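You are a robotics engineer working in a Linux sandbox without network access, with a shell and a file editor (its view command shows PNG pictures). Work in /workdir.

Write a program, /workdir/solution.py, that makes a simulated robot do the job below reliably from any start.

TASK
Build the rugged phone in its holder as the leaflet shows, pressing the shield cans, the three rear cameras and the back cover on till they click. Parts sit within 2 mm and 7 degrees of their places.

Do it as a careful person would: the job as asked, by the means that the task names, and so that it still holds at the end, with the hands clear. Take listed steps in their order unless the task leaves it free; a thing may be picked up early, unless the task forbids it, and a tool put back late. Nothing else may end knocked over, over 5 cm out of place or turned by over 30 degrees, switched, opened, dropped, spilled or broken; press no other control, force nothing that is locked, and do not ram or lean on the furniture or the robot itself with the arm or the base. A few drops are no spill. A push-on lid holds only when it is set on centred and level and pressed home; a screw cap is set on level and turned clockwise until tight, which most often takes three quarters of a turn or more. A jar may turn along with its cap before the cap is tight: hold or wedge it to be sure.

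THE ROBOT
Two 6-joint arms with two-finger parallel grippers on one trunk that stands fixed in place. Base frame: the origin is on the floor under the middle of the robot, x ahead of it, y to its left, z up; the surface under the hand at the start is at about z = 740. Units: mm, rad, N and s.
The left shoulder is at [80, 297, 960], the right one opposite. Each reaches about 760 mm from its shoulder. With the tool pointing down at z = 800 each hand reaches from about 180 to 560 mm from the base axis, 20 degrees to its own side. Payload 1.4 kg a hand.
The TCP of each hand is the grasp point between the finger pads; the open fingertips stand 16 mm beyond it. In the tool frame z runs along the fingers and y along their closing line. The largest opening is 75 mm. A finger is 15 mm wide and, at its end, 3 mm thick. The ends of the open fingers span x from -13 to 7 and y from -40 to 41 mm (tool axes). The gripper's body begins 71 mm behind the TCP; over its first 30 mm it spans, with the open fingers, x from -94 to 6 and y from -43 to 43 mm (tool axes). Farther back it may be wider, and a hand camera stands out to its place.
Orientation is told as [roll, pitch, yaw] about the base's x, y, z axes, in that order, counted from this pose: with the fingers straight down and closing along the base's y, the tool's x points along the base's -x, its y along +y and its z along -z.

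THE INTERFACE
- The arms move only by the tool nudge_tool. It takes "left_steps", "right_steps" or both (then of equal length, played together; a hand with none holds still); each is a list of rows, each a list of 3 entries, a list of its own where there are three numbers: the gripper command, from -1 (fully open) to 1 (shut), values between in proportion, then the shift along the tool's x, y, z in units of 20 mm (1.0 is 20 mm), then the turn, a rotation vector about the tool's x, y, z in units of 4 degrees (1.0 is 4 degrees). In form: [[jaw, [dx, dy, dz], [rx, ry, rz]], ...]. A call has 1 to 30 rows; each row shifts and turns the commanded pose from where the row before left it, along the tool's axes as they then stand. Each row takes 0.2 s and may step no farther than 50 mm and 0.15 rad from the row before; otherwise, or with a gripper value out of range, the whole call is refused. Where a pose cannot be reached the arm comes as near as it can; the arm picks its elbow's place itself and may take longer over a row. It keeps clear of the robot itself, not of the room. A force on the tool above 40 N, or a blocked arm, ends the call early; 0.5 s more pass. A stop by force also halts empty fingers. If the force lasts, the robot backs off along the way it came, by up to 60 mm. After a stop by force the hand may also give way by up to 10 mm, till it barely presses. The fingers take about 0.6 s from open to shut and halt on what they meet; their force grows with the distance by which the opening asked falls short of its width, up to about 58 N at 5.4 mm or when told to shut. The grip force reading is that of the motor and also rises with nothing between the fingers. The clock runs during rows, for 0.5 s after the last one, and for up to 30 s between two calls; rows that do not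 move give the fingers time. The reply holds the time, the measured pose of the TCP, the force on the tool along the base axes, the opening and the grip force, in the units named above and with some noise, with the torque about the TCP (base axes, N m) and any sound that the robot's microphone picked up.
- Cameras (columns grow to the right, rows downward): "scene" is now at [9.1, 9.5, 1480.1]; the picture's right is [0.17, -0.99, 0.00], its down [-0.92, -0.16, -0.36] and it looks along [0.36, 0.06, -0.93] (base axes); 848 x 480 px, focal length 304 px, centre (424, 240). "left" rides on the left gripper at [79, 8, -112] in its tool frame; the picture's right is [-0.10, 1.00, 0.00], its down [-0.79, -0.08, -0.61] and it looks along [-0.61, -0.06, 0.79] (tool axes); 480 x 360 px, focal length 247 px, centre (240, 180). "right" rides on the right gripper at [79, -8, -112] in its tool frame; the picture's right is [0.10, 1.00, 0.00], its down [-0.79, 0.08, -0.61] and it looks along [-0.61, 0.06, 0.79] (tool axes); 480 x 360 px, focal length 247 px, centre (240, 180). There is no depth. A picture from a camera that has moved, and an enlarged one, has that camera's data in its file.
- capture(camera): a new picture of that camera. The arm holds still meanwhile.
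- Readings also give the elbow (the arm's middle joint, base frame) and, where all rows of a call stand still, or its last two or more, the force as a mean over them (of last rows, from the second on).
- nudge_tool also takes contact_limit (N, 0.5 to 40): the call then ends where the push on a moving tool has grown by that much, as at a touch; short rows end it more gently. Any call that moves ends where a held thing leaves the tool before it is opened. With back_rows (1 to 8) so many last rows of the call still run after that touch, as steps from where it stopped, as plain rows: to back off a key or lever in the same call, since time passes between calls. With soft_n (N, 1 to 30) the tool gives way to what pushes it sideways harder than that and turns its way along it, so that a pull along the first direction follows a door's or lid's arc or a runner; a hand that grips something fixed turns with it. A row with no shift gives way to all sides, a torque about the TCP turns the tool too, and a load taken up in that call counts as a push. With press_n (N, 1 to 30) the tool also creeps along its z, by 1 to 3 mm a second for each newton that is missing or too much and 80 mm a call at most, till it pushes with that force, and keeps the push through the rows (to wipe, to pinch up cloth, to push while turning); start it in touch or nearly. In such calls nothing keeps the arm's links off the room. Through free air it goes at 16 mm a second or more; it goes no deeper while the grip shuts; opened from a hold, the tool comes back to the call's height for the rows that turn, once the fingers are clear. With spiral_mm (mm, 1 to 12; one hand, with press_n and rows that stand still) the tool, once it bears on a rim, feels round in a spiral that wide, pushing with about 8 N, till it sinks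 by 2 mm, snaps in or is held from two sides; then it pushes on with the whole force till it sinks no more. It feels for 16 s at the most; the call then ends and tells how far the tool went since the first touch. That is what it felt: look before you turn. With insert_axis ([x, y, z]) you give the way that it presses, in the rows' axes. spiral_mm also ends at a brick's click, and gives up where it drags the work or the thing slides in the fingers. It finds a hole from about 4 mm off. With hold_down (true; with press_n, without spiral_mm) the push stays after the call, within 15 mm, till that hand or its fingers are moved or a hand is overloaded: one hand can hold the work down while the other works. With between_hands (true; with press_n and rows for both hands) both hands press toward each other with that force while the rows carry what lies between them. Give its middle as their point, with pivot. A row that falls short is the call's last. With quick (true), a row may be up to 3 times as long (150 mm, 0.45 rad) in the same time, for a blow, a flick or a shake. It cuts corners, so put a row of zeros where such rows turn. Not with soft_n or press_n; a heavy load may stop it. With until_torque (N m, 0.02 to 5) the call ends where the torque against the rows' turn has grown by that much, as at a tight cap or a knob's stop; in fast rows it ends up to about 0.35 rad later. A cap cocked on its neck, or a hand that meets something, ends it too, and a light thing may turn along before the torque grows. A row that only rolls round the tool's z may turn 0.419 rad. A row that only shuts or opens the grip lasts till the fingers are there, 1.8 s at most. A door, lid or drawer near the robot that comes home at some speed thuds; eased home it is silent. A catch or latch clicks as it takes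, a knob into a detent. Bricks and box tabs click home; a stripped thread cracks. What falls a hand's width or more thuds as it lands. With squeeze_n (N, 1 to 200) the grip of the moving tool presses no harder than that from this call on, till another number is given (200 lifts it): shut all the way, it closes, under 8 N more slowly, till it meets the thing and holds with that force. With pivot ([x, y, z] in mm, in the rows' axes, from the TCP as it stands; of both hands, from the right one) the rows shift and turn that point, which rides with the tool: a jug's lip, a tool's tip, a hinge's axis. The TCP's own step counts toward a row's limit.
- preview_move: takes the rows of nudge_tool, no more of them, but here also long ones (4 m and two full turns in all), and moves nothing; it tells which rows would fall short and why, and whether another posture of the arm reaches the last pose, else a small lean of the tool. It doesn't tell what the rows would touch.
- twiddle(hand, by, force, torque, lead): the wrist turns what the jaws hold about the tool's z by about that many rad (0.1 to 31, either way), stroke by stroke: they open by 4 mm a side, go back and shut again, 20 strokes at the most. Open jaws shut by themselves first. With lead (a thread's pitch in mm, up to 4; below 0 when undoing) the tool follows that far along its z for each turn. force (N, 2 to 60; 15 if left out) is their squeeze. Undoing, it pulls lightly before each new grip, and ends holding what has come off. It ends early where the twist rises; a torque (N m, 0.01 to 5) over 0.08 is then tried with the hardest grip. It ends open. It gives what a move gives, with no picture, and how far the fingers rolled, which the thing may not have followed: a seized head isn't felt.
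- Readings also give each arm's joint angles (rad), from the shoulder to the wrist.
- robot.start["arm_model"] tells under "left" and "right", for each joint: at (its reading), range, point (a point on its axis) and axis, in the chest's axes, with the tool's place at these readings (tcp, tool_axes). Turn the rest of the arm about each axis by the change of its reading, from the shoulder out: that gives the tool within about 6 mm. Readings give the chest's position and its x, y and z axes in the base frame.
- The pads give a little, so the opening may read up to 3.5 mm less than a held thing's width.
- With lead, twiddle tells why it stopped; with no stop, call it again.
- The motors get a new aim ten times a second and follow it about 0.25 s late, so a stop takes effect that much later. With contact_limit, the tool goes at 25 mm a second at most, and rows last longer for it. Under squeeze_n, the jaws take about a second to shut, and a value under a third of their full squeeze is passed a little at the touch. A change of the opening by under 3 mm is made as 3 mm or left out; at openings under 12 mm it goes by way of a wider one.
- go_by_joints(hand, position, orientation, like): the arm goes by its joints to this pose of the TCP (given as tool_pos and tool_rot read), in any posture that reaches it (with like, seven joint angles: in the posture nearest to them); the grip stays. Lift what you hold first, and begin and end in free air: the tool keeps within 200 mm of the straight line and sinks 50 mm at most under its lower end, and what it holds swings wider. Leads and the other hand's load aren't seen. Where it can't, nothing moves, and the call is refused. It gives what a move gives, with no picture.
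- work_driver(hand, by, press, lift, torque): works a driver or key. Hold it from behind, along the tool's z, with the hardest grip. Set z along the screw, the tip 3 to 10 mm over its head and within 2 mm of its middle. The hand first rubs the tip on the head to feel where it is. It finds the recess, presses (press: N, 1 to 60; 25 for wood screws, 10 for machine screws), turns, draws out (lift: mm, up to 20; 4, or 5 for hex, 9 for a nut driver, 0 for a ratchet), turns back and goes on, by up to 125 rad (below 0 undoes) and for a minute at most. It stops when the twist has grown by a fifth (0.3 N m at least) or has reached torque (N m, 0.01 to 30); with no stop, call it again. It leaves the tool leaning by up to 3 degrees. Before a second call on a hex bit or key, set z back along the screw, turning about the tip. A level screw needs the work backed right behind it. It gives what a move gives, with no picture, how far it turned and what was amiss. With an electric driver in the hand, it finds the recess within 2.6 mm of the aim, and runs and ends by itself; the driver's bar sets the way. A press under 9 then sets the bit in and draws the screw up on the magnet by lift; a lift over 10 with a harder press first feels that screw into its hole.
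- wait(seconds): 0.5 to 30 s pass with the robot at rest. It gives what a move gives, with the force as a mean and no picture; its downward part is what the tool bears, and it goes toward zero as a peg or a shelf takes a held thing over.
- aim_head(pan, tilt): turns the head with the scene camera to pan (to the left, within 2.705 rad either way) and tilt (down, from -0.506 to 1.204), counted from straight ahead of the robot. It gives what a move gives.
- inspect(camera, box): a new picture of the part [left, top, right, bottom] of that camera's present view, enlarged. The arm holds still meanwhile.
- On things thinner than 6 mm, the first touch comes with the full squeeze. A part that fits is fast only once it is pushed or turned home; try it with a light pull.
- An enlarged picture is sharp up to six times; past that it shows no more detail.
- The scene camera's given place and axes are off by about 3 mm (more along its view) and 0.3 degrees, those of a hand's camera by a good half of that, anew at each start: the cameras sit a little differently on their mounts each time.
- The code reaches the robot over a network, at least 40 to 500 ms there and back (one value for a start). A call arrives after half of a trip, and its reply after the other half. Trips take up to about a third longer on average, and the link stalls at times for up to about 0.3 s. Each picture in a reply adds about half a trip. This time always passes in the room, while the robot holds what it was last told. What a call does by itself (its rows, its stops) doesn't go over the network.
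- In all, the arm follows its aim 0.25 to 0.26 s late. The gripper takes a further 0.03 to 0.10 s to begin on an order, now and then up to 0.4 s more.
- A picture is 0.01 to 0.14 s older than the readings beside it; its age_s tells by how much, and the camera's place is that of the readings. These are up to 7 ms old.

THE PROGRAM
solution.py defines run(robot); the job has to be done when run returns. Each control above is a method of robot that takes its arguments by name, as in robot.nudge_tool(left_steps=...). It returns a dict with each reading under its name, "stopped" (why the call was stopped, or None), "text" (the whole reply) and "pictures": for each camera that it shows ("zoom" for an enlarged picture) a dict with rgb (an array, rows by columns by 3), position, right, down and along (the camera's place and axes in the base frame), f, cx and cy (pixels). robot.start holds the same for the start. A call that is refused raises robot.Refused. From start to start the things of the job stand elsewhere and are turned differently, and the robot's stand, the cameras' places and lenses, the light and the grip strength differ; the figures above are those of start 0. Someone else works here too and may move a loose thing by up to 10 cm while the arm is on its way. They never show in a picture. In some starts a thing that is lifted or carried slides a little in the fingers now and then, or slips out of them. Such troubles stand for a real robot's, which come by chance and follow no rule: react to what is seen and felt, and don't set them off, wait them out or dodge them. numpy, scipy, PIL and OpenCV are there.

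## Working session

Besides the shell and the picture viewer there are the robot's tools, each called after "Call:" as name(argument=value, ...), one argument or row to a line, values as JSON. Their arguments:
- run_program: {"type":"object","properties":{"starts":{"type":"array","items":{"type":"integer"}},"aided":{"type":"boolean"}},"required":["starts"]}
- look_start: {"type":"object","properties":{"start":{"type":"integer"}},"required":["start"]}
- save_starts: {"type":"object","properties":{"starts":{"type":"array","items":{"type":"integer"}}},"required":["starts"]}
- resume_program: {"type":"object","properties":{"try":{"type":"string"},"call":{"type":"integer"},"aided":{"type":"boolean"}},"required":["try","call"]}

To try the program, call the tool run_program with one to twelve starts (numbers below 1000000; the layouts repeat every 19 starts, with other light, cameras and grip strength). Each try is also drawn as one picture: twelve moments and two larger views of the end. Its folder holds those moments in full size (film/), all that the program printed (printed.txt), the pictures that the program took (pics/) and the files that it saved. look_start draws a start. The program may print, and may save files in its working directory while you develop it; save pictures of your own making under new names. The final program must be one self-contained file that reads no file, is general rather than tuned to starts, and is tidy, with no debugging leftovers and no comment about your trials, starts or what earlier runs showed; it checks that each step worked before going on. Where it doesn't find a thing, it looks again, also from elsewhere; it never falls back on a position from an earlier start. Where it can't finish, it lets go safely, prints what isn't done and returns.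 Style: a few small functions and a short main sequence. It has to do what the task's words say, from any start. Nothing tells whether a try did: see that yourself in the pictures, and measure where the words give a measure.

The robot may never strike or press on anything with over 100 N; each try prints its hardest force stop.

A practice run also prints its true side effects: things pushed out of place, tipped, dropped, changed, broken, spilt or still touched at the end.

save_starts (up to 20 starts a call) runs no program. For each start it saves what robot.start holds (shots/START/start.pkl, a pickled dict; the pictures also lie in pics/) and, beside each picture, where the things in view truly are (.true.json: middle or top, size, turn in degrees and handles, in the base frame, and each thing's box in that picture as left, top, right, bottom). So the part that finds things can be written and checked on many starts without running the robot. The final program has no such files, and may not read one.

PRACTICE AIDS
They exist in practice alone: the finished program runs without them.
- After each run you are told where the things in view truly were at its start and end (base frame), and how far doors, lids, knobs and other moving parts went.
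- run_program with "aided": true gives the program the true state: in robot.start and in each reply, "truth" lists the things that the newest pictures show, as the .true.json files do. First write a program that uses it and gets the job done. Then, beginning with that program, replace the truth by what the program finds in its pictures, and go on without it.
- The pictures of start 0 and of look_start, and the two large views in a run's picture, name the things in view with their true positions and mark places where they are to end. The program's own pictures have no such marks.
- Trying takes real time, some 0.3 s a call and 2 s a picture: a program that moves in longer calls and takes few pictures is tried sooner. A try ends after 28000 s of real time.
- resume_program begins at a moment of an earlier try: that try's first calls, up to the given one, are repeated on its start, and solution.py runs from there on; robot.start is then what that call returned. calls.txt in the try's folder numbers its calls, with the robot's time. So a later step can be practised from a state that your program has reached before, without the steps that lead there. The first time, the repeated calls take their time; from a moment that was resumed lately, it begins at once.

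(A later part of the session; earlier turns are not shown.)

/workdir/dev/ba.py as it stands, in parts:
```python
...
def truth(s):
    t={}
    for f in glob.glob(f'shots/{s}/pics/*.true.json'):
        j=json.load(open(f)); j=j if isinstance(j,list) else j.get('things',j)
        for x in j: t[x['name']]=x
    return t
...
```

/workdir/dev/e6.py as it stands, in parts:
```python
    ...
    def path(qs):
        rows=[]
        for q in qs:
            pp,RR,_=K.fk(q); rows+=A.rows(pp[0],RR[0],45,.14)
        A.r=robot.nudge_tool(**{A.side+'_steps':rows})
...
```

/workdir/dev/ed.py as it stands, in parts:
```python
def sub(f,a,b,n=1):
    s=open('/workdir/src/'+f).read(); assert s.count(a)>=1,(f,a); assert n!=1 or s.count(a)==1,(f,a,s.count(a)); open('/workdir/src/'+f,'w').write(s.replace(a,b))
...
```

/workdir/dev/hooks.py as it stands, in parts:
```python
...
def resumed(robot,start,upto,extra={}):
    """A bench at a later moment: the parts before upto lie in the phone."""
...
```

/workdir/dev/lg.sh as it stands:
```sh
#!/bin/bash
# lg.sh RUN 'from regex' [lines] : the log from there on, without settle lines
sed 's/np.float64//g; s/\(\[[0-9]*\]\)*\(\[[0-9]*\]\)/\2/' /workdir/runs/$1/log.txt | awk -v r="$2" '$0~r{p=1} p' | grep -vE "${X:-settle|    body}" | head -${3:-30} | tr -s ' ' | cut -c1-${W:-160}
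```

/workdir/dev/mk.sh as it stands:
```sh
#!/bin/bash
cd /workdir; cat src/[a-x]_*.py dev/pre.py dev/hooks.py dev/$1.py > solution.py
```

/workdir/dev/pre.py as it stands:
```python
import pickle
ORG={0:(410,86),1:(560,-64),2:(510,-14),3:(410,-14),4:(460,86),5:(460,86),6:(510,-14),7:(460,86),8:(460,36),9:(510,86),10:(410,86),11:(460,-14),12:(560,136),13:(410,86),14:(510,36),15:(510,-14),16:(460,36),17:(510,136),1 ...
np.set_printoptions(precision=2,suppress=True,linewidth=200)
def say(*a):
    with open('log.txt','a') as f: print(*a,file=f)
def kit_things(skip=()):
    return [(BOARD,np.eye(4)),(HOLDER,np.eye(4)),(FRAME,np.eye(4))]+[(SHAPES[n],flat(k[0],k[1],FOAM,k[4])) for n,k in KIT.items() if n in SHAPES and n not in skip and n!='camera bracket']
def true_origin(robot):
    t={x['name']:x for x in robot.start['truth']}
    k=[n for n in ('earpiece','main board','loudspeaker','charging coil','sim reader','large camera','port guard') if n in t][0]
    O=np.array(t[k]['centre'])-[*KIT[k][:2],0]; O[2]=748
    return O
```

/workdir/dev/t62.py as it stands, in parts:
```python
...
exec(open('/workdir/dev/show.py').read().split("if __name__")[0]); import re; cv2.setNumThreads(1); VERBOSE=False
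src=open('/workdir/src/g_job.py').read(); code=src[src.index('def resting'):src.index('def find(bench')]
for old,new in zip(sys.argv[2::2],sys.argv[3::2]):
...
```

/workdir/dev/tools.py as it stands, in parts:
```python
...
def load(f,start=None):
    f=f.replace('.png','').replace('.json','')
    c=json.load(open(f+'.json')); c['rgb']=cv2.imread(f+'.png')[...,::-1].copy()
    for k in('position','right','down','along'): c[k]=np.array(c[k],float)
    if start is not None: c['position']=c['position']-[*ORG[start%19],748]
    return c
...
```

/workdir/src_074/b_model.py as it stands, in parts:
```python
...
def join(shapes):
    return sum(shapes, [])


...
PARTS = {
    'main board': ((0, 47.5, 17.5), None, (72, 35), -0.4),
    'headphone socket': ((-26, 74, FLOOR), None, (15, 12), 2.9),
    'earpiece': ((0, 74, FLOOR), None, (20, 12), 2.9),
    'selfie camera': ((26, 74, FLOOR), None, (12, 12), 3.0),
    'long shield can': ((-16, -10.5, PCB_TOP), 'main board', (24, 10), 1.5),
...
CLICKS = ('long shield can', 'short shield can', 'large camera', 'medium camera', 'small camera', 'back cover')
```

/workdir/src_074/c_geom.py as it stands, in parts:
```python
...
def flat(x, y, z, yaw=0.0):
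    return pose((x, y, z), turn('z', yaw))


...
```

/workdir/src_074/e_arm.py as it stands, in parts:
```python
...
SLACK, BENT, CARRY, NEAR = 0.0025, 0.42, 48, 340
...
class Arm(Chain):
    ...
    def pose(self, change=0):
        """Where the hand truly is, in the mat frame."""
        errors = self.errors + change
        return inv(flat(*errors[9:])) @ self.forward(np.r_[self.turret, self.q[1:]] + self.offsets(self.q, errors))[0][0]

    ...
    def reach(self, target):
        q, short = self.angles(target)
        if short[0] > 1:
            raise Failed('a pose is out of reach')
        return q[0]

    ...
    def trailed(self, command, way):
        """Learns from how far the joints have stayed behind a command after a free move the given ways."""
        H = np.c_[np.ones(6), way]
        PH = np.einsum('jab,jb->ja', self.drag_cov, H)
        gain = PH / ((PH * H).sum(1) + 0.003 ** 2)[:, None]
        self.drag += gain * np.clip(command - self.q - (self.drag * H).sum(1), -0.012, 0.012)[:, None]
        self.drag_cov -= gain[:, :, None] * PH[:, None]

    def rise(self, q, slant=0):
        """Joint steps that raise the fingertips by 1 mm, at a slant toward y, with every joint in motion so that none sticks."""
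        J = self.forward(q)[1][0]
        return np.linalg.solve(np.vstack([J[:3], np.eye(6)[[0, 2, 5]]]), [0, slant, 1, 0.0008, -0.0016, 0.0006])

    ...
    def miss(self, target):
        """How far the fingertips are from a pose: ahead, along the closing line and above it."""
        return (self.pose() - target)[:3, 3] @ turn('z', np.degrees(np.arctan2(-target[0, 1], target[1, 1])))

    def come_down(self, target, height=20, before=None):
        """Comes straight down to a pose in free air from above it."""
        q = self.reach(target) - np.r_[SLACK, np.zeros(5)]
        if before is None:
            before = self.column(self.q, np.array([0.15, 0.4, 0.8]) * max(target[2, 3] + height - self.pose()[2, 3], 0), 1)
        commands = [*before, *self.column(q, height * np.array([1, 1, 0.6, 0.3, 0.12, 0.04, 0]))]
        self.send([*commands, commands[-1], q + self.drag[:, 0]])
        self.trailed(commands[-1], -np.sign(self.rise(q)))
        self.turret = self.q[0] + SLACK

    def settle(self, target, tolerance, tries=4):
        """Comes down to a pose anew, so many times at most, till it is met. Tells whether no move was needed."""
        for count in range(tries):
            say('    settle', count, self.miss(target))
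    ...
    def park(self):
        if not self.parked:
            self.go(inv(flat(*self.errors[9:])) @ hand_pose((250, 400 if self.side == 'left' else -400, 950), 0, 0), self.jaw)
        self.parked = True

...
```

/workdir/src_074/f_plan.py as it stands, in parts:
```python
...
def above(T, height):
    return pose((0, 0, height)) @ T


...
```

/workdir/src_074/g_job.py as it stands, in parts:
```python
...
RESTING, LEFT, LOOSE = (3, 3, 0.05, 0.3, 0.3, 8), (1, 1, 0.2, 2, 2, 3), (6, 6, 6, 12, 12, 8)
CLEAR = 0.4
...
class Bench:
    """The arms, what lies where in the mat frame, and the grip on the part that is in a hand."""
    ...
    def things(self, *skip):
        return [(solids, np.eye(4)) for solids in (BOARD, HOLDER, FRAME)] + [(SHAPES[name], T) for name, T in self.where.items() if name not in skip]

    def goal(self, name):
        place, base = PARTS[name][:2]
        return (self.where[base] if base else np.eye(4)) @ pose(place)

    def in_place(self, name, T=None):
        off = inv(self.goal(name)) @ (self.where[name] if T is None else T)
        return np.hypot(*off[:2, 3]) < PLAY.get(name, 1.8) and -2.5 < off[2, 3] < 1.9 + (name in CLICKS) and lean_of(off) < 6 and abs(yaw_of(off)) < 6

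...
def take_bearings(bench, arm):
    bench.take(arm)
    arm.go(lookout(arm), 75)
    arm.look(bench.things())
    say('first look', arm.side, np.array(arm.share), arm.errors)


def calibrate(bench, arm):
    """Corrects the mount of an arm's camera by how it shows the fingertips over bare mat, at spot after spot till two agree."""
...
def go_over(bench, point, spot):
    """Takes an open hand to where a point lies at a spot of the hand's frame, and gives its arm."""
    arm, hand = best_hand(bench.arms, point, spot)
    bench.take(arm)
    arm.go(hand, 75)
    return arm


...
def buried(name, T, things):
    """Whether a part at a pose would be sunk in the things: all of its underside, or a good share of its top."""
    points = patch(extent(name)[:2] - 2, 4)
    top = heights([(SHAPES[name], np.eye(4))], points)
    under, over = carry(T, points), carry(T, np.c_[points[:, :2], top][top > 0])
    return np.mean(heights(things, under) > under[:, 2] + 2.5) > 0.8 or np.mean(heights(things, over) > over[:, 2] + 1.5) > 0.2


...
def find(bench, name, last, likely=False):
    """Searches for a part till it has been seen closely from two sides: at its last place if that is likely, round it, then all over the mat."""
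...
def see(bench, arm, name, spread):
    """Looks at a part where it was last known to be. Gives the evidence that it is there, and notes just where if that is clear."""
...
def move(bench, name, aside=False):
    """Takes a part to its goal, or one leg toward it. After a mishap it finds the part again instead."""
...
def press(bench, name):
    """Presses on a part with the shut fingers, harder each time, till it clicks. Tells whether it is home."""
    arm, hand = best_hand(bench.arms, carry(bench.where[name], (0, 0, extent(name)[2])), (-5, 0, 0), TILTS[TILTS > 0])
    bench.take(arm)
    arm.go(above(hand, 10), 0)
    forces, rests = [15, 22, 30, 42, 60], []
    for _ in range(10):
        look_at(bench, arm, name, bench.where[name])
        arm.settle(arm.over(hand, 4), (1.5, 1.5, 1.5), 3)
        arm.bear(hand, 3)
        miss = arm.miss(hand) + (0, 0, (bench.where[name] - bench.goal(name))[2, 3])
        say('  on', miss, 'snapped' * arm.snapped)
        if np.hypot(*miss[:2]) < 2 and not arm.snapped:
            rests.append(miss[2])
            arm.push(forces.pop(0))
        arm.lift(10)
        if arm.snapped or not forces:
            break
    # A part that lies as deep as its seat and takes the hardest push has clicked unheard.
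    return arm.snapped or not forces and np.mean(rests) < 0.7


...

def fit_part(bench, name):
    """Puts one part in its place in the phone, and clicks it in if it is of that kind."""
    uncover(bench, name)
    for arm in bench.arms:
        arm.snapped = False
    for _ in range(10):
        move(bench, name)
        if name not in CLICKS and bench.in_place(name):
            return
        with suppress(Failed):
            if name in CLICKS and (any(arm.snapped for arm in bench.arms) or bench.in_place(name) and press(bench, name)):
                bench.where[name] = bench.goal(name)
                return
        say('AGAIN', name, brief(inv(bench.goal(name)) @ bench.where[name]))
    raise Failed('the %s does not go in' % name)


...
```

```bash
cd /workdir && X=zzzz dev/lg.sh 074_start164 '^battery left 0 35' 22 | cut -c1-190; python3 - <<'E'
import pickle
f=open('/workdir/runs/074_start164/truth.pkl','rb')
while True:
    try: c,cl,t=pickle.load(f)
    except EOFError: break
    if 184<=c<=194:
        print(c,[(x['name'],x['centre']) for x in t if x['name'] in('port guard','flat battery','rugged phone frame')])
E
grep -n "" runs/074_start164/calls.txt | awk -F'[ :]+' '{print}' | grep -E " (16[6-9][0-9]|17[01][0-9])\.[0-9]" | cut -c1-200 | head -40
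```

```text
battery left 0 35 cost 9.1 [5 5] ('via', array([-160., 240., 0.]), (0.0)) clock 1667.9
[189] see [0.88 0.9 ] 0.86 [ 0.61 -0.21 0.02] [-0.1 -0.2 0. ] ev 0.68
 settle 0 [-1.12 1.03 13.25]
 settle 1 [0.69 0.53 0.51]
 settle 2 [1.03 0.82 2.44]
[191] see [0.88 0.89] 0.85 [0.3 0.52 0.02] [ 0. -0. -0.3] ev 0.66
 settle 0 [ 0.77 -1.52 0.85]
 settle 1 [ 1. 0.16 -0.95]
 settle 2 [-1.83 1. -2.31]
[193] see [0.76 0.8 ] 0.83 [-0.71 1.32 -0.02] [-0. 0. -2.8] ev 0.66
 settle 0 [ 1.41 -1.69 0.01]
 gripped 69.1 of 70 in hand [-1.75 1.45 -0.2 ] [-0.24 0.25 -2.87]
[194] in hand 0.81 [ 1.32 -0.08 0.26] [ 0.1 -0.1 -0.8] SLID
 settle 0 [1.13 0.25 3.05]
 settle 1 [ 0.06 -0.52 -1.2 ]
[195] in hand 0.96 [0.18 0.05 0.08] [-0. 0.1 -0.2] 
 down 0 rim 0.0 1.7 [0.77 0.84] [ 0.56 -0.55 0.52] [-0.1 -0.2 -0.2] F [-1.1 -1.2 2.5] width 69.1
 released [0. 0. 0.] [1.68 0.81 0.79] 0.0
[197] see [0.8 0.84] 0.97 [-0.6 0.23 0.04] [ 0. -0.6 -0.5] ev 0.56
 left [-0.05 -0.32 0.04] [ 0. -0.6 -0.7]
AGAIN battery [-160.05 249.68 -15.36] [ 0. -0.6 -0.7]
battery left 90 -5 cost 2.61 [21 12] clock 1731.3
184 [('port guard', [561.0, 62.0, 770.0]), ('flat battery', [573.0, -33.0, 760.0])]
185 [('port guard', [561.0, 62.0, 770.0]), ('flat battery', [573.0, -33.0, 760.0])]
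186 [('port guard', [561.0, 62.0, 770.0]), ('flat battery', [573.0, -33.0, 760.0])]
187 [('port guard', [561.0, 62.0, 770.0]), ('flat battery', [573.0, -33.0, 760.0])]
189 [('port guard', [561.0, 62.0, 770.0]), ('flat battery', [573.0, -32.0, 760.0])]
191 [('port guard', [560.0, 56.0, 771.0]), ('flat battery', [573.0, -30.0, 760.0])]
193 [('port guard', [560.0, 56.0, 771.0]), ('flat battery', [401.0, 377.0, 758.0])]
194 [('port guard', [560.0, 56.0, 771.0]), ('flat battery', [400.0, 377.0, 752.0])]
789:789 1662.6 s nudge_tool
790:790 1662.9 s capture
791:791 1663.7 s inspect
792:792 1665.7 s nudge_tool
793:793 1667.9 s nudge_tool
794:794 1668.3 s capture
795:795 1669.0 s inspect
796:796 1673.6 s nudge_tool
797:797 1674.7 s go_by_joints
798:798 1681.3 s nudge_tool
799:799 1681.6 s capture
800:800 1682.2 s inspect
801:801 1686.0 s nudge_tool
802:802 1689.2 s nudge_tool
803:803 1692.4 s nudge_tool
804:804 1692.8 s capture
805:805 1693.4 s inspect
806:806 1697.2 s nudge_tool
807:807 1700.5 s nudge_tool
808:808 1703.7 s nudge_tool
809:809 1704.0 s capture
810:810 1704.7 s inspect
811:811 1707.0 s nudge_tool
812:812 1709.3 s nudge_tool
813:813 1710.3 s go_by_joints
814:814 1717.1 s nudge_tool
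815:815 1717.4 s capture
816:816 1718.1 s inspect
```

```bash
cd /workdir && cat dev/pic.py; python3 dev/pic.py 074_start164 799 804 809; ls runs/074_start164/film | head -20
```

```text
# pic.py RUN call... : the pictures that the given calls took
import sys,glob,cv2,numpy as np,os
run='/workdir/runs/'+sys.argv[1]
calls=[l.split() for l in open(run+'/calls.txt')]
shots=[int(c[0]) for c in calls if c[-1] in('capture','inspect')]
fs=[f for f in sorted(glob.glob(run+'/pics/*.png'),key=lambda f:int(os.path.basename(f).split('_')[0])) if not os.path.basename(f).startswith('000')]
fs=fs[-len(shots):]
ims=[]
for n in sys.argv[2:]:
    im=cv2.resize(cv2.imread(fs[shots.index(int(n))]),(640,480),interpolation=cv2.INTER_CUBIC); cv2.putText(im,n,(5,18),0,.6,(0,255,255),2); ims.append(im)
ims+=[0*ims[0]]*(len(ims)%2)
cv2.imwrite('/workdir/v/a.png',np.vstack([np.hstack(ims[k:k+2]) for k in range(0,len(ims),2)]))
00_0s.png
01_75s.png
02_210s.png
03_423s.png
04_722s.png
05_1110s.png
06_1526s.png
07_2313s.png
08_2703s.png
09_3159s.png
10_3882s.png
11_4331s.png
```

View /workdir/v/a.png

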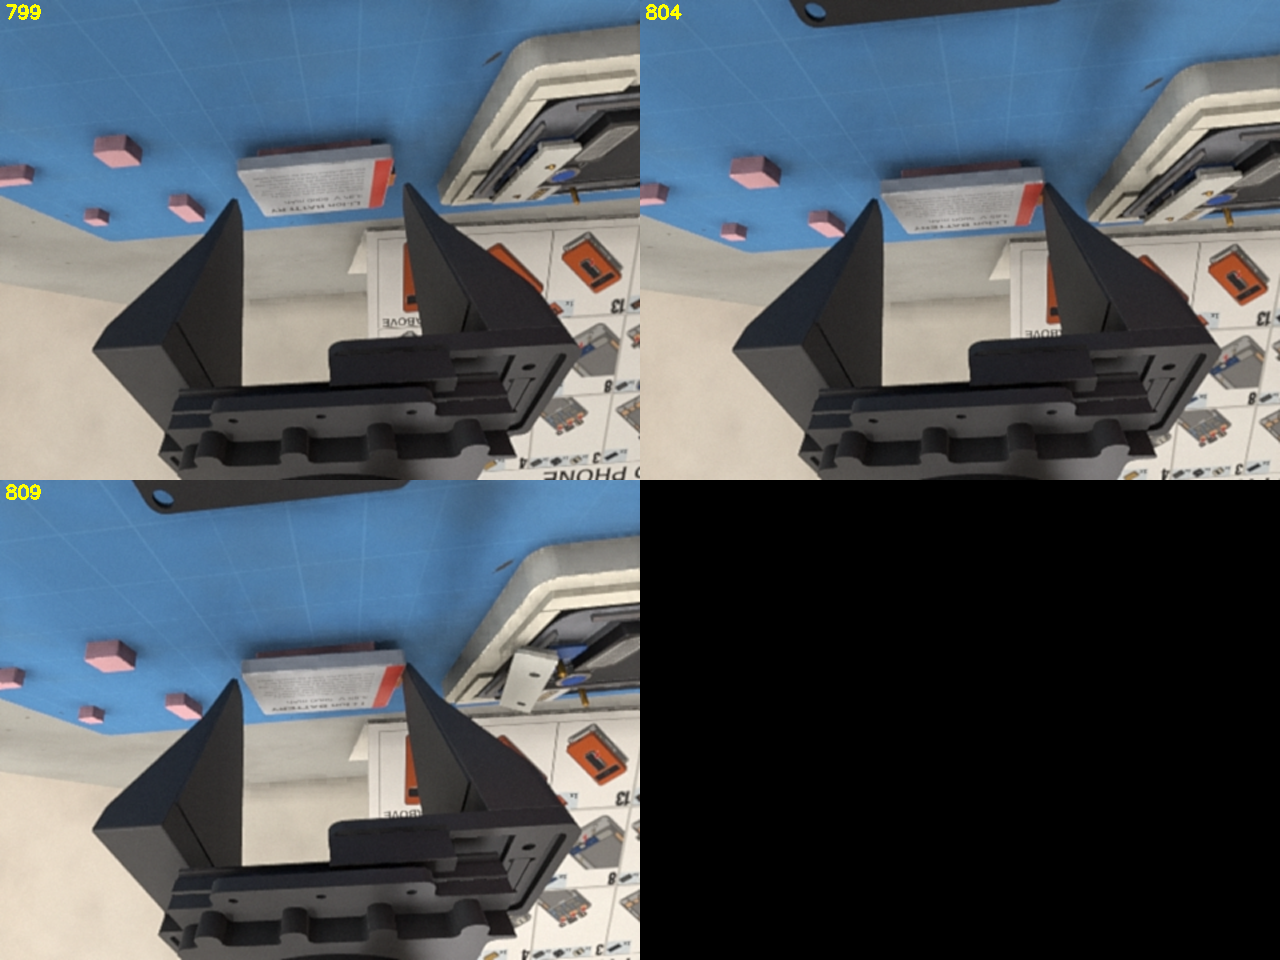

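```bash
cd /workdir && X=zzzz W=200 dev/lg.sh 074_start161 '^charge port board (left|right)' 24; echo ----; X=zzzz dev/lg.sh 074_start167 '^camera bracket (left|right)' 40; echo ---; X=zzzz dev/lg.sh 074_start171 '^sim reader (left|right)' 26
```

```text
charge port board right 90 25 cost 3.0 [22 12] clock 918.3
[109] see [0.9 0.91] 0.83 [-0.09 -0.03 0.02] [0.2 0. 0.2] ev 0.44
 settle 0 [ 1.21 -0.88 12.85]
 settle 1 [ 0.1 0.61 -1.02]
 settle 2 [-0.12 0.09 0.29]
[111] see [0.89 0.92] 0.88 [0.14 0.03 0. ] [-0. -0. -0.1] ev 0.46
 settle 0 [-0.46 0.7 0.23]
 gripped 44.9 of 46 in hand [ 0.4 0.08 -0.38] [-0.03 -0.12 0.1 ]
[112] in hand 0.83 [-0.25 0. 0.23] [-0. -0.1 0.1] 
 settle 0 [-1.83 -0.33 6.8 ]
 settle 1 [ 0.86 -0.7 1.92]
 settle 2 [-0.6 0.58 -0.98]
STOP stopped in row 12 (right hand): the force on the tool passed its limit at 40 N (the readings are from after the stop); the commanded pose is now the measured one [0.4 0.2 1.4] 44.9 stopped in row
FAILED charge port board stopped in row 12 (right hand): the force on the tool passed its limit at 40 N (the readings are from after the stop); the commanded pose is now the measured one [('left', 47.
 laying aside charge port board 9.61105582138245 [-127. -255. 7.85]
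 creep [-0.04 0.14 0.49 -0.02 1.1 -0.27]
[113] in hand 0.77 [-0.31 -0.02 0.24] [-0.1 0.4 0.1] 
 settle 0 [ 0.67 -0.29 3.83]
 settle 1 [ 0.03 -0.32 -1.04]
[114] in hand 0.74 [-0.08 -0.02 0.18] [-0. 1.1 0.1] 
 down 0 rim 0.0 1.7 [0.88 0.91] [-1.58 -0.37 0.12] [0.2 0.2 0. ] F [-0.9 0.1 1.8] width 44.9
 released [0. 0. 0.] [-0.21 -0.38 -0.07] 0.0
[135] examined charge port board [0.71 0.03 0.47 0.03] [-128.82 -255.11 8.55] -0.1 lean 2.2 evidence 0.34 
[136] level 0.68 [-128.46 -254.93 7.87] -0.4
----
camera bracket left 180 5 cost 0.2 [22 12] ('via', array([-160., 280., 0.]), (75.0)) clock 814.2
[81] see [1. 1.] 0.88 [ 0.44 -0.38 0.42] [ 0.1 0.1 -0.2] ev 0.7
 settle 0 [-0.95 -0.29 12.13]
 settle 1 [-0.02 -0.08 -0.31]
[83] see [1. 1.] 0.84 [0.1 0.11 0. ] [-0.1 -0.1 0.1] ev 0.66
 settle 0 [ 0.02 0.32 -0.33]
 gripped 34.0 of 35 in hand [ 0.2 -0.39 0.42] [ 0.04 0.04 -0.11]
[84] in hand 0.82 [-0.16 -0. -0.04] [ 0. -0.1 -0.1] 
 settle 0 [0.06 0.55 5.19]
 settle 1 [-0.11 -0.44 -0.38]
[85] in hand 0.63 [-0.27 -0.01 0.14] [-0. 0.2 -0.1] 
 down 0 rim 0.0 1.7 [0.82 0.83] [-0.05 -0.18 0.64] [-0.1 -0.1 -0.2] F [ 0.2 -0.5 1.4] width 34.0
 released [0. 0. 0.] [-0.07 0.02 -0.1 ] 0.0
[86] see [0.84 0.84] 0.71 [0.12 0.05 0.21] [ 0.7 0.2 -0.1] ev 0.56
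 left [ 0.07 -0.13 0.21] [ 0.7 0.2 -0.3]
AGAIN camera bracket [-159.85 232.54 -18.64] [ 0.5 0.6 74.7]
camera bracket left 0 15 cost 2.53 [22 5] clock 863.8
[88] see [1. 1.] 0.81 [0.04 0.08 0.15] [-0.4 -0.2 0.1] ev 0.74
 settle 0 [ 0.61 1.1 14.27]
 settle 1 [-0.83 -0.51 -0.46]
 settle 2 [0.61 0.87 0.56]
[90] see [0.99 0.99] 0.76 [0.22 0.02 0.01] [-0.1 0.1 -0.1] ev 0.74
 settle 0 [-0.02 1.18 -0.57]
 settle 1 [ 0.68 -0.69 0.2 ]
[92] see [0.99 0.99] 0.76 [-0.03 0.07 0.03] [-0.1 0. 0. ] ev 0.74
 settle 0 [ 0.61 -0.86 0.23]
 gripped 34.0 of 35 in hand [-0.6 1.24 -0.32] [ 0.13 0.23 -0.1 ]
[93] in hand 0.75 [0.47 0.01 0.05] [ 0.1 -0.3 -0.1] 
 settle 0 [ 1.06 -1.29 6.71]
 settle 1 [-0.36 0.11 -1.22]
[94] in hand 0.41 [1.79 0.02 0.17] [ 0. 0. -0.] 
 down 0 rim 8.8 1.7 [0.82 0.71] [0.13 0.06 0.36] [-0.2 0. 0.1] F [-1.2 0.3 0.8] width 34.0
 released [0. 0. 0.] [ 0.1 0.1 -0.1] 0.0
[95] see [0.8 0.7] 0.61 [1.55 0.62 0.1 ] [-0. 0.2 -0.3] ev 0.76
 left [1.68 0.68 0.1 ] [-0. 0.2 -0.2]
FAILED camera bracket the camera bracket lies amiss [('left', 40.0), ('right', 75.1)] False
[105] examined camera bracket [0.57 0.14 0.49 0.17] [ 0.48 47.93 20.23] 0.2 lean 1.5 evidence 0.72 
DONE camera bracket 860
loudspeaker right 90 10 cost 0.35 [22 12] clock 150.4
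[106] see [0.95 0.95] 0.95 [ 0.08 0.07 -0. ] [-0.1 0. 0.1] ev 0.55
---
sim reader right 0 20 cost 1.17 [22. 12.] clock 861.8
[109] see [0.88 0.87] 0.8 [ 0.06 -0.04 0. ] [-0. -0.1 0. ] ev 0.49
 settle 0 [-1.24 1.09 12. ]
 settle 1 [-0.34 0.31 1.04]
 settle 2 [ 0.19 -1.31 0.16]
[110] see [0.91 0.9 ] 0.76 [0.01 0.01 0. ] [-0. -0. 0.] ev 0.44
 settle 0 [-0.31 -1.4 0.26]
 gripped 13.9 of 15.0 in hand [ 0.09 1.2 -0.34] [-0.02 0.07 -0.02]
[111] in hand 0.78 [0.88 0.02 0.02] [ 0. -0.5 -0.1] SLID
 settle 0 [0.87 1.31 6.35]
 settle 1 [-0.62 0.46 -0.85]
[112] in hand 0.79 [0.08 0.02 0.01] [ 0.1 -0.6 -0.1] 
 down 0 rim 1.5 1.7 [0.81 0.77] [-0.13 0.48 1.27] [0.4 0. 0.1] F [-0.5 -0.5 1.3] width 13.9
 released [0. 0. 0.] [-0.07 -0.06 0. ] -0.1
[113] see [0.8 0.72] 0.77 [-1.81 -0.94 1.08] [-0.4 -0.6 -0. ] ev 0.67
 left [-1.94 -0.46 1.08] [-0.4 -0.6 0.1]
FAILED sim reader the sim reader lies amiss [('left', 40.0), ('right', 26.9)] False
[123] examined sim reader [0.91 0.29 0.91 0.29] [ 26.3 -56.85 14.79] 1.0 lean 3.3 evidence 0.71 
[124] level 0.76 [ 25.78 -56.77 15.45] 0.2
DONE sim reader 869
charge port board right 90 10 cost 0.7 [22 8] clock 915.9
[126] see [0.94 0.94] 0.93 [-0.1 -0.02 -0.05] [0.2 0.2 0.2] ev 0.47
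 settle 0 [-1.67 1.36 12.97]
 settle 1 [ 0.89 -2.33 1.1 ]
 settle 2 [ 0.59 1.3 -0.32]
[128] see [0.93 0.94] 0.87 [0.04 0.06 0.01] [0.1 0.1 0.1] ev 0.45
```

```bash
cd /workdir && X=zzzz dev/lg.sh 074_start167 '^back cover (left|right)' 200 | grep -B32 -A6 FAILED | cut -c1-120; echo ---;  X=zzzz dev/lg.sh 074_start164 '^small camera (left|right)' 200 | grep -B12 -A6 'FAILED small' | cut -c1-130
```

```text
[189] see [0.75 0.74] 0.98 [-0.96 -0.59 -0.03] [ 0.1 -0.1 -0. ] ev 0.72
 settle 0 [ 2.42 1.44 14.83]
 settle 1 [-0.3 -0.45 -0.92]
 settle 2 [-0.98 -0.47 -0.81]
[190] see [0.73 0.7 ] 0.81 [-0.34 -2.88 -0.01] [ 0. 0.1 -0.2] ev 0.71
 settle 0 [1.18 3.41 7.21]
 settle 1 [-0.63 -0.14 -0.9 ]
 settle 2 [-1.52 -1.1 -0.91]
[191] see [0.72 0.69] 0.87 [-0.38 -3.59 -0.01] [ 0. -0.1 -0.1] ev 0.71
 settle 0 [-0.8 1.67 -1.25]
 settle 1 [-1.85 -2.18 6.44]
 settle 2 [-0.79 -1.1 -1.42]
[192] see [0.74 0.71] 0.93 [ 0.07 -2.06 -0.02] [-0. 0. -0.2] ev 0.71
 settle 0 [-1.18 1.36 -1.19]
 settle 1 [-0.24 0.48 -1.26]
 settle 2 [-1.22 -0.41 -1.16]
[193] see [0.72 0.69] 0.84 [-0.28 -1.42 -0.01] [-0. 0. -0.1] ev 0.7
 settle 0 [-0.18 1.77 -1.19]
 settle 1 [-0.77 -0.97 -1.28]
 settle 2 [-0.64 -1.23 -1.09]
[194] see [0.73 0.7 ] 0.95 [ 0.62 -2.33 -0.02] [ 0. 0. -0.1] ev 0.71
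 settle 0 [-1.52 1.4 -1.09]
 settle 1 [-0.5 -0.88 -1.38]
 settle 2 [-0.69 -1.12 -1.35]
[195] see [0.72 0.68] 0.89 [-0.31 -2.68 -0.01] [ 0. 0. -0.1] ev 0.7
 settle 0 [-0.5 1.57 -1.14]
 settle 1 [-0.48 0.49 -1.13]
 settle 2 [-0.33 -0.03 -1.24]
[196] see [0.74 0.72] 0.91 [ 0.11 -1.78 -0.02] [ 0. -0. -0.] ev 0.7
 settle 0 [-0.61 0.68 -1.19]
 settle 1 [-0.4 -1.03 -1.51]
 settle 2 [-0.26 -0.57 -1.43]
FAILED back cover the fingers do not get round the back cover [('left', 75.1), ('right', 75.1)] False
[205] examined back cover [1. 0.15 0.57 0.2 ] [-142.86 -23.23 -0.92] -0.9 lean 0.2 evidence 0.75 
[206] level 0.96 [-143.33 -23.38 -0.05] -1.0
AGAIN back cover [-143.33 -19.48 -15.45] [-0.3 0.5 -1. ]
back cover left 0 25 cost 6.82 [4. 4.] clock 967.0
[207] see [0.78 0.77] 0.86 [-0.73 -0.53 -0.02] [ 0.2 -0. 0.2] ev 0.71
 settle 0 [ 0.97 0.68 14.2 ]
---
 settle 1 [ 0.48 -0.45 0.06]
[72] see [0.91 0.84] 0.65 [-0.17 0.04 0. ] [ 0. -0. 0.1] ev 0.38
 settle 0 [ 0.89 -1.08 0.03]
 gripped 10.9 of 12 in hand [-0.89 1.09 0.07] [ 0.28 -0.13 0.16]
[73] in hand 0.46 [-0.22 0.01 -0. ] [-0. 0.5 0. ] 
 settle 0 [1.19 2.02 3.8 ]
 settle 1 [-0.67 0.8 -0.81]
[74] in hand 0.57 [-0.36 0.02 0.01] [-0. 1.1 -0. ] 
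 down 0 rim 1.4 2.3 [0.7 0.58] [ 0.47 -0.26 1.09] [-0.1 -0.2 -0.2] F [-0.7 -0.2 1.9] width 10.9
 released [0. 0. 0.] [ 0.12 -0.02 0.1 ] -0.1
[75] see [0.71 0.58] 0.61 [-0.64 0.31 -0.02] [ 0.5 0.4 -6.8] ev 0.19
 left [-0.16 0.05 1.18] [ 0.6 0.5 -7. ]
FAILED small camera the small camera lies amiss [('left', 16.9), ('right', 75.0)] False
[97] examined small camera [0.8 0.81 0.8 0.8 ] [22.22 53.82 20.48] -8.9 lean 2.1 evidence 0.19 
[98] level 0.61 [23.25 54.18 19.26] -8.8
AGAIN small camera [0.36 0.52 0.08] [ 0.2 0.2 -8.8]
small camera left 0 30 cost 5.9 [5 5] clock 737.5
[99] see [0.7 0.58] 0.62 [ 1.4 -0.73 0. ] [-0. -0. -0.6] ev 0.22
 settle 0 [ 0.35 0.09 20.26]
```

```bash
cd /workdir && cat > dev/st10.py <<'E'
import re,sys,glob,numpy as np,collections
rows=[]
for p in sys.argv[1:]:
  for r in sorted(glob.glob('/workdir/runs/%s_*'%p)):
    name=None;phase=None
    for l in open(r+'/log.txt'):
        l=re.sub(r'^(\[\d+\])+','',l)
        m=re.match(r'([a-z ]+) (left|right) (\d+) (-?\d+) cost ([\d.]+) \[ *([\d.]+) +([\d.]+) *\]',l)
        if m: name=m[1];phase='pick';gap=float(m[6]);tilt=int(m[4])
        if 'gripped' in l: phase='put'
        if 'released' in l: phase='press'
        m=re.match(r' +settle (\d) \[(.*)\]',l)
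        if m and int(m[1])>0: rows.append((r[-12:],name,phase,gap,tilt,*map(float,m[2].split())))
for ph in ('pick','put','press'):
    z=np.array([x[7] for x in rows if x[2]==ph]); y=np.array([x[6] for x in rows if x[2]==ph])
    print(ph,len(z),'z>2',(z>2).sum(),'>3',(z>3).sum(),'>4',(z>4).sum(),'<-2',(z<-2).sum(),'<-3',(z<-3).sum(),'|y|>2',(abs(y)>2).sum(),'sd',y.std().round(2))
c=collections.Counter((x[1],x[2],x[3]) for x in rows if x[7]>3); t=collections.Counter((x[1],x[2],x[3]) for x in rows)
for k,v in c.most_common(): print(k,v,'of',t[k],[x[7] for x in rows if x[7]>3 and x[1:4]==k][:12])
E
python3 dev/st10.py 068 070 071 074
```

```text
pick 2559 z>2 66 >3 19 >4 7 <-2 51 <-3 13 |y|>2 53 sd 0.82
put 2476 z>2 93 >3 23 >4 5 <-2 149 <-3 30 |y|>2 61 sd 0.85
press 469 z>2 39 >3 8 >4 4 <-2 19 <-3 7 |y|>2 2 sd 0.7
('selfie camera', 'put', 22.0) 5 of 111 [3.17, 3.7, 4.76, 7.11, 5.69]
('back cover', 'pick', 4.0) 4 of 183 [6.83, 6.21, 6.45, 6.44]
('near antenna strip', 'pick', 22.0) 4 of 138 [3.78, 3.87, 3.14, 3.01]
('earpiece', 'put', 22.0) 3 of 92 [3.2, 3.18, 3.61]
('small camera', 'press', 22.0) 3 of 77 [6.63, 3.04, 3.33]
('charge port board', 'put', 22.0) 3 of 192 [3.35, 5.22, 3.73]
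('back cover', 'press', 4.0) 3 of 144 [4.23, 5.71, 3.44]
('sim reader', 'put', 22.0) 3 of 90 [3.6, 3.23, 3.08]
('far antenna strip', 'put', 22.0) 3 of 135 [4.39, 3.74, 3.44]
('loudspeaker', 'pick', 5.0) 3 of 12 [7.66, 7.48, 3.15]
('sim reader', 'pick', 22.0) 2 of 111 [3.54, 3.44]
('battery', 'put', 21.0) 2 of 116 [3.92, 3.21]
('headphone socket', 'put', 22.0) 1 of 82 [3.05]
('near antenna strip', 'put', 22.0) 1 of 88 [3.28]
('selfie camera', 'pick', 22.0) 1 of 127 [4.14]
('headphone socket', 'pick', 22.0) 1 of 128 [3.24]
('charging coil', 'pick', 5.0) 1 of 52 [3.97]
('charging coil', 'pick', 8.0) 1 of 125 [3.43]
('charging coil', 'put', 8.0) 1 of 74 [3.09]
('large camera', 'press', 22.0) 1 of 60 [3.25]
('short shield can', 'press', 22.0) 1 of 58 [4.79]
('camera bracket', 'put', 22.0) 1 of 114 [3.38]
('small camera', 'pick', 5.0) 1 of 5 [3.52]
('loudspeaker', 'pick', 22.0) 1 of 119 [3.51]
```

```bash
cd /workdir && ls dev/*.py | tr '\n' ' '; grep -l "resumed(" dev/*.py | xargs ls -t | head -3; cat $(grep -l "resumed(" dev/*.py | xargs ls -t | grep -v pre.py | head -1); grep -E "tips|first look|^mat|examined back|level" runs/074_start164/log.txt | head -12; grep -E " 186[0-9]\.[0-9] s" runs/074_start164/calls.txt
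```

```text
dev/ba.py dev/base.py dev/creep.py dev/creep2.py dev/dr.py dev/drop.py dev/drop2.py dev/e1.py dev/e10.py dev/e11.py dev/e12.py dev/e13.py dev/e14.py dev/e15.py dev/e16.py dev/e17.py dev/e18.py dev/e19.py dev/e2.py dev/e20.py dev/e21.py dev/e22.py dev/e23.py dev/e24.py dev/e25.py dev/e26.py dev/e3.py dev/e4.py dev/e5.py dev/e6.py dev/e7.py dev/e8.py dev/e9.py dev/ed.py dev/fin.py dev/force.py dev/g_old.py dev/hooks.py dev/jlog.py dev/kin.py dev/lib.py dev/model_t.py dev/mont.py dev/none.py dev/pic.py dev/pre.py dev/reach.py dev/s2.py dev/show.py dev/st.py dev/st10.py dev/st2.py dev/st3.py dev/st4.py dev/st5.py dev/st6.py dev/st7.py dev/st8.py dev/st9.py dev/sv.py dev/t1.py dev/t10.py dev/t11.py dev/t12.py dev/t13.py dev/t14.py dev/t15.py dev/t16.py dev/t17.py dev/t18.py dev/t19.py dev/t2.py dev/t20.py dev/t21.py dev/t22.py dev/t23.py dev/t24.py dev/t25.py dev/t26.py dev/t27.py dev/t28.py dev/t29.py dev/t3.py dev/t30.py dev/t31.py dev/t32.py dev/t33.py dev/t34.py dev/t35.py dev/t36.py dev/t37.py dev/t38.py dev/t39.py dev/t4.py dev/t40.py dev/t41.py dev/t5.py dev/t50.py dev/t51.py dev/t52.py dev/t53.py dev/t54.py dev/t55.py dev/t56.py dev/t57.py dev/t58.py dev/t59.py dev/t6.py dev/t60.py dev/t61.py dev/t62.py dev/t63.py dev/t64.py dev/t65.py dev/t66.py dev/t67.py dev/t68.py dev/t69.py dev/t69b.py dev/t7.py dev/t70.py dev/t70b.py dev/t71.py dev/t71b.py dev/t72.py dev/t73.py dev/t74.py dev/t75.py dev/t8.py dev/t80.py dev/t81.py dev/t82.py dev/t83.py dev/t9.py dev/tl.py dev/tools.py dev/tr.py dev/hooks.py
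dev/e23.py
dev/e22.py
import time
T0=time.time()
def draw(view,edges,s=2,reach=3):
    im=cv2.resize(view.rgb.astype(np.uint8)[...,::-1],None,fx=s,fy=s,interpolation=cv2.INTER_CUBIC)
    m=cv2.resize(view.free,im.shape[1::-1],interpolation=cv2.INTER_NEAREST)==0
    im[m]=im[m]//2+np.array([60,0,60],np.uint8)
    for e in edges:
        if not len(e.points): continue
        f,st=peaks(e.responses(reach),np.zeros(len(e.points)),1.0)
        for p,ok in zip(view.pixels(e.points),(st>.35)&(abs(f)<1.2)):
            cv2.circle(im,tuple(np.rint(((p+.5)*s-.5)*16).astype(int)),16,(0,255,0) if ok else (0,0,255),-1,cv2.LINE_AA,4)
    return im
_locate=locate; COUNT=[0]
def locate(solids,guess,views,others,spread,reach=0,axes=np.eye(4)):
    T,share=_locate(solids,guess,views,others,spread,reach,axes)
    if reach: return T,share
    COUNT[0]+=1
    name=[n for n in SHAPES if SHAPES[n] is solids]
    pickle.dump(dict(name=name,guess=guess,T=T,share=share,spread=spread,reach=reach,axes=axes,others=[(np.asarray(s,np.float32),t) for s,t in others],views=[dict(jpg=cv2.imencode('.png',v.rgb.astype(np.uint8))[1],f=v.f,centre=v.centre,enlarged=v.enlarged,free=cv2.imencode('.png',v.free)[1],T=v.T) for v in views]),open('loc%03d.pkl'%COUNT[0],'wb'))
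    with open('log.txt','a') as f: f.write('[%d]'%COUNT[0])
    return T,share
def brief(T):
    s=step_of(T); return '%s %s'%(s[:3],np.degrees(s[3:]).round(1))
_search=search
def search(solids,view,known,*a):
    COUNT[0]+=1; v=view
    pickle.dump(dict(name=[n for n in SHAPES if SHAPES[n] is solids],args=a,others=[(np.asarray(s,np.float32),t) for s,t in known],views=[dict(jpg=cv2.imencode('.png',v.rgb.astype(np.uint8))[1],f=v.f,centre=v.centre,enlarged=True,free=cv2.imencode('.png',v.free)[1],T=v.T)]),open('loc%03d.pkl'%COUNT[0],'wb'))
    with open('log.txt','a') as f: f.write('[%d]'%COUNT[0])
    return _search(solids,view,known,*a)
def resumed(robot,start,upto,extra={}):
    """A bench at a later moment: the parts before upto lie in the phone."""
    first=pickle.load(open('/workdir/shots/%d/start.pkl'%(start%19),'rb'))
    now=dict(robot.start); now['arm_model']=first['arm_model']; pics={}
    for side in ('left','right'):
        pics[side]=robot.capture(camera=side)['pictures'][side]
    now['pictures']=pics
    now.update({k:v for k,v in robot.wait(seconds=0.5).items() if k!='pictures'}); robot.start=now
    bench=Bench(robot)
    for arm in bench.arms: arm.errors[9:12]=*ORG[start%19],748; arm.jaw=arm.width
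    bench.where.pop('camera bracket')
    for name in list(PARTS)[:list(PARTS).index(upto) if upto else None]: bench.where[name]=bench.goal(name)
    bench.where.update(extra)
    return bench
_run=run
def run(robot):
    cap=robot.capture
    def capture(**k):
        r=cap(**k)
        if 'truth' in r:
            with open('truth.pkl','ab') as f: pickle.dump((COUNT[0],r['clock'] if 'clock' in r else None,r['truth']),f)
        return r
    try: robot.capture=capture
    except Exception as e: say('no hook',e)
    _run(robot)
def pack(v): return dict(jpg=cv2.imencode('.png',v.rgb.astype(np.uint8))[1],f=v.f,centre=v.centre,enlarged=v.enlarged,free=cv2.imencode('.png',v.free)[1],T=v.T)
def dump_looks():
    _look=Arm.look
    def look(self,things,others=(),close=None):
        before=self.pose(); views=_look(self,things,others,close); COUNT[0]+=1
        pickle.dump(dict(name=['look'],before=before@self.mount,T=self.pose(),share=self.share[-1],mount=self.mount,things=[(np.asarray(s,np.float32),t) for s,t in things],others=[(np.asarray(s,np.float32),t) for s,t in others],views=[pack(v) for v in views]),open('loc%03d.pkl'%COUNT[0],'wb'))
        say('   look',COUNT[0],self.pose()[:3,3],'change',(self.pose()-before)[:3,3])
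        return views
    Arm.look=look
def in_hand(bench,grip,views):
    T=grip.arm.pose()@grip.held; name=grip.name
    spread=(2,0.1,1 if name in FLAT else 0.1,0.3,2,3 if name in ROUND else 0.3)
    found,share=locate(SHAPES[name],T,views,bench.things(name),spread,0,grip.axes)
    pickle.dump((grip.axes,grip.hand,grip.held),open('ax%03d.pkl'%COUNT[0],'wb'))
    return '%.2f %s'%(share,brief(inv(T@grip.axes)@found@grip.axes))
first look left [0.79] [ -0.     0.    -0.01   0.03   0.01   0.01  -0.     0.    -0.   553.41 136.06 746.16  -0.06]
first look right [0.84] [ -0.     0.     0.01   0.02  -0.    -0.03  -0.    -0.    -0.   558.04 136.5  748.05  -0.23]
[3][4][5][6][7][8][9][10][11]   examined back cover [0.99 0.19 0.57 0.11] [-134.94  -17.85   -0.9 ] -179.2 lean 0.2 evidence 0.76 
[12]   level 0.97 [-135.35  -17.61   -0.04] -179.1
[23]   level 0.83 [-18.89 315.05   0.04] -149.5
tips right 0.014 [-4.33  0.99  0.23]
tips right 0.014 [-4.31  1.01  0.2 ]
tips left 0.172 [1.29 1.26 2.4 ]
tips left 0.184 [1.24 1.28 2.48]
[98]   level 0.61 [23.25 54.18 19.26] -8.8
[240][241][242][243][244][245][246][247][248]   examined back cover [0.97 0.12 0.54 0.16] [-120.02    1.22   -0.89] 0.2 lean 0.2 evidence 0.76 
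[249]   level 0.93 [-120.4     1.01   -0.06] 0.1
882 1860.6 s inspect
883 1862.9 s nudge_tool
884 1865.2 s nudge_tool
885 1865.5 s capture
886 1866.3 s inspect
```

```bash
cd /workdir && python3 - <<'E'
exec(open('/workdir/dev/ed.py').read())
sub('e_arm.py',"""        q = self.reach(target) - np.r_[SLACK, np.zeros(5)]
        if before is None:
            before""","""        q, near = self.reach(target) - np.r_[SLACK, np.zeros(5)], before is None
        if near:
            before""")
sub('e_arm.py',"""        self.trailed(commands[-1], -np.sign(self.rise(q)))
        self.turret = self.q[0] + SLACK
""","""        self.turret = self.q[0] + SLACK
        # Fingers that have come to rest on something tell nothing of the friction.
        if not near or self.miss(target)[2] < 5:
            self.trailed(commands[-1], -np.sign(self.rise(q)))
""")
sub('g_job.py','''def fit_part(bench, name):
''','''def review(bench, last):
    """Looks again at the loose parts that lie open in the phone before the last one goes on, and puts back any that has been jolted out."""
    for name in PARTS:
        T = bench.where[name]
        if name not in CLICKS and not buried(name, T, bench.things(name)):
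            say('review', name)
            if see(bench, go_over(bench, T[:3, 3], (-10, 0, -55)), name, LEFT) < CLEAR or not bench.in_place(name):
                say('FAILED review', name)
                find(bench, name, T, likely=True)
            if not bench.in_place(name):
                fit_part(bench, name)


def fit_part(bench, name):
''')
sub('g_job.py',"def review(bench, last):","def review(bench):")
sub('g_job.py',"in the phone before the last one goes on, and","in the phone, and")
sub('g_job.py',"""    for _ in range(10):
        move(bench, name)
""","""    for _ in range(10):
        if name == 'back cover':
            review(bench)
        move(bench, name)
""")
E
cat dev/e23.py | head -30
cat > dev/e27.py <<'E'
def run(robot):
    bench=resumed(robot,164,'back cover',{'back cover':flat(-135.35,-17.61,0,-179.1)})
    bench.where['charging coil']=bench.goal('charging coil')
    for arm,d in zip(bench.arms,([1.27,1.27,2.44],[-4.32,1.0,0.21])):
        arm.mount=pose(arm.mount[:3,3]+d,arm.mount[:3,:3])
    for arm in bench.arms: arm.park()
    for arm in bench.arms: take_bearings(bench,arm)
    say('pictures',{s:bench.arms[i].mount[:3,3] for i,s in enumerate('lr')})
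    try: fit_part(bench,'back cover')
    except Failed as why: say('GAVE UP',why)
    for arm in bench.arms: arm.park()
E
python3 - <<'E'
import sys
sys.path.insert(0,'/workdir')
src=''.join(open(f).read() for f in sorted(__import__('glob').glob('/workdir/src/[a-x]_*.py')))
exec(src)
class B: pass
b=Bench.__new__(Bench); b.where={}
for n in PARTS:
    if n!='back cover': b.where[n]=b.goal(n)
print([(n,bool(buried(n,b.where[n],b.things(n)))) for n in b.where])
b.where['back cover']=above(b.goal('back cover'),3)
print([n for n in b.where if not buried(n,b.where[n],b.things(n))])
E
```

```text
def run(robot):
    bench=resumed(robot,28,'back cover',{'back cover':flat(-142.2,-0.2,0,0)})
    bench.take(bench.arms[0]); dump_looks()
    move(bench,'back cover')
[('main board', True), ('headphone socket', False), ('earpiece', False), ('selfie camera', False), ('long shield can', True), ('short shield can', True), ('large camera', False), ('medium camera', False), ('small camera', False), ('camera bracket', False), ('loudspeaker', False), ('vibration motor', False), ('sim reader', False), ('charge port board', True), ('port guard', False), ('far antenna strip', True), ('near antenna strip', True), ('battery', True), ('charging coil', False)]
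['back cover']
```

```bash
cd /workdir && cat > dev/e27.py <<'E'
def run(robot):
    bench=resumed(robot,164,'back cover',{'back cover':flat(-135.35,-17.61,0,-179.1)})
    for arm in bench.arms: arm.park()
    for arm in bench.arms[::-1]: take_bearings(bench,arm); calibrate(bench,arm)
    try: fit_part(bench,'back cover')
    except Failed as why: say('GAVE UP',why)
    for arm in bench.arms: arm.park()
E
dev/mk.sh e27
```

```text
(no output)
```

Call:
resume_program(
  try="074_start164",
  call=886,
  aided=true,
)

```text
start 164: the program ran to its end; ended at 2312 s after 232 calls; force stops 0; side effects: none; picture: runs/075_start164/film.png
truly, at the start (base frame, mm): earpiece middle [603.0, 361.0, 759.0], turned 0.0 degrees; selfie camera middle [603.0, 411.0, 759.0], turned -90.0 degrees; headphone socket middle [603.0, 458.0, 759.0], turned -90.0 degrees; loudspeaker middle [603.0, -119.0, 759.0], turned -90.0 degrees; vibration motor middle [603.0, -179.0, 759.0], turned -90.0 degrees; sim reader middle [538.0, -119.0, 759.0], turned 0.0 degrees; antenna strip middle [548.0, -179.0, 759.0], turned -90.0 degrees; antenna strip middle [503.0, -179.0, 759.0], turned -90.0 degrees; main board middle [563.0, 296.0, 758.0], turned -90.0 degrees; camera bracket middle [541.0, 451.0, 751.0], turned 120.0 degrees; charge port board middle [433.0, -119.0, 758.0], turned -90.0 degrees; port guard middle [433.0, -179.0, 759.0], turned -90.0 degrees; flat battery middle [573.0, -32.0, 760.0], turned -90.0 degrees; charging coil middle [438.0, -34.0, 758.0], turned -90.0 degrees; long shield can middle [533.0, 361.0, 758.0], turned -90.0 degrees; short shield can middle [533.0, 411.0, 758.0], turned 0.0 degrees
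truly, at the end (base frame, mm): rugged back cover middle [560.0, 136.0, 775.0], turned -90.0 degrees; phone job board middle [498.0, 136.0, 752.0], turned -90.0 degrees; rugged phone frame middle [560.0, 136.0, 767.0], turned -90.0 degrees
```

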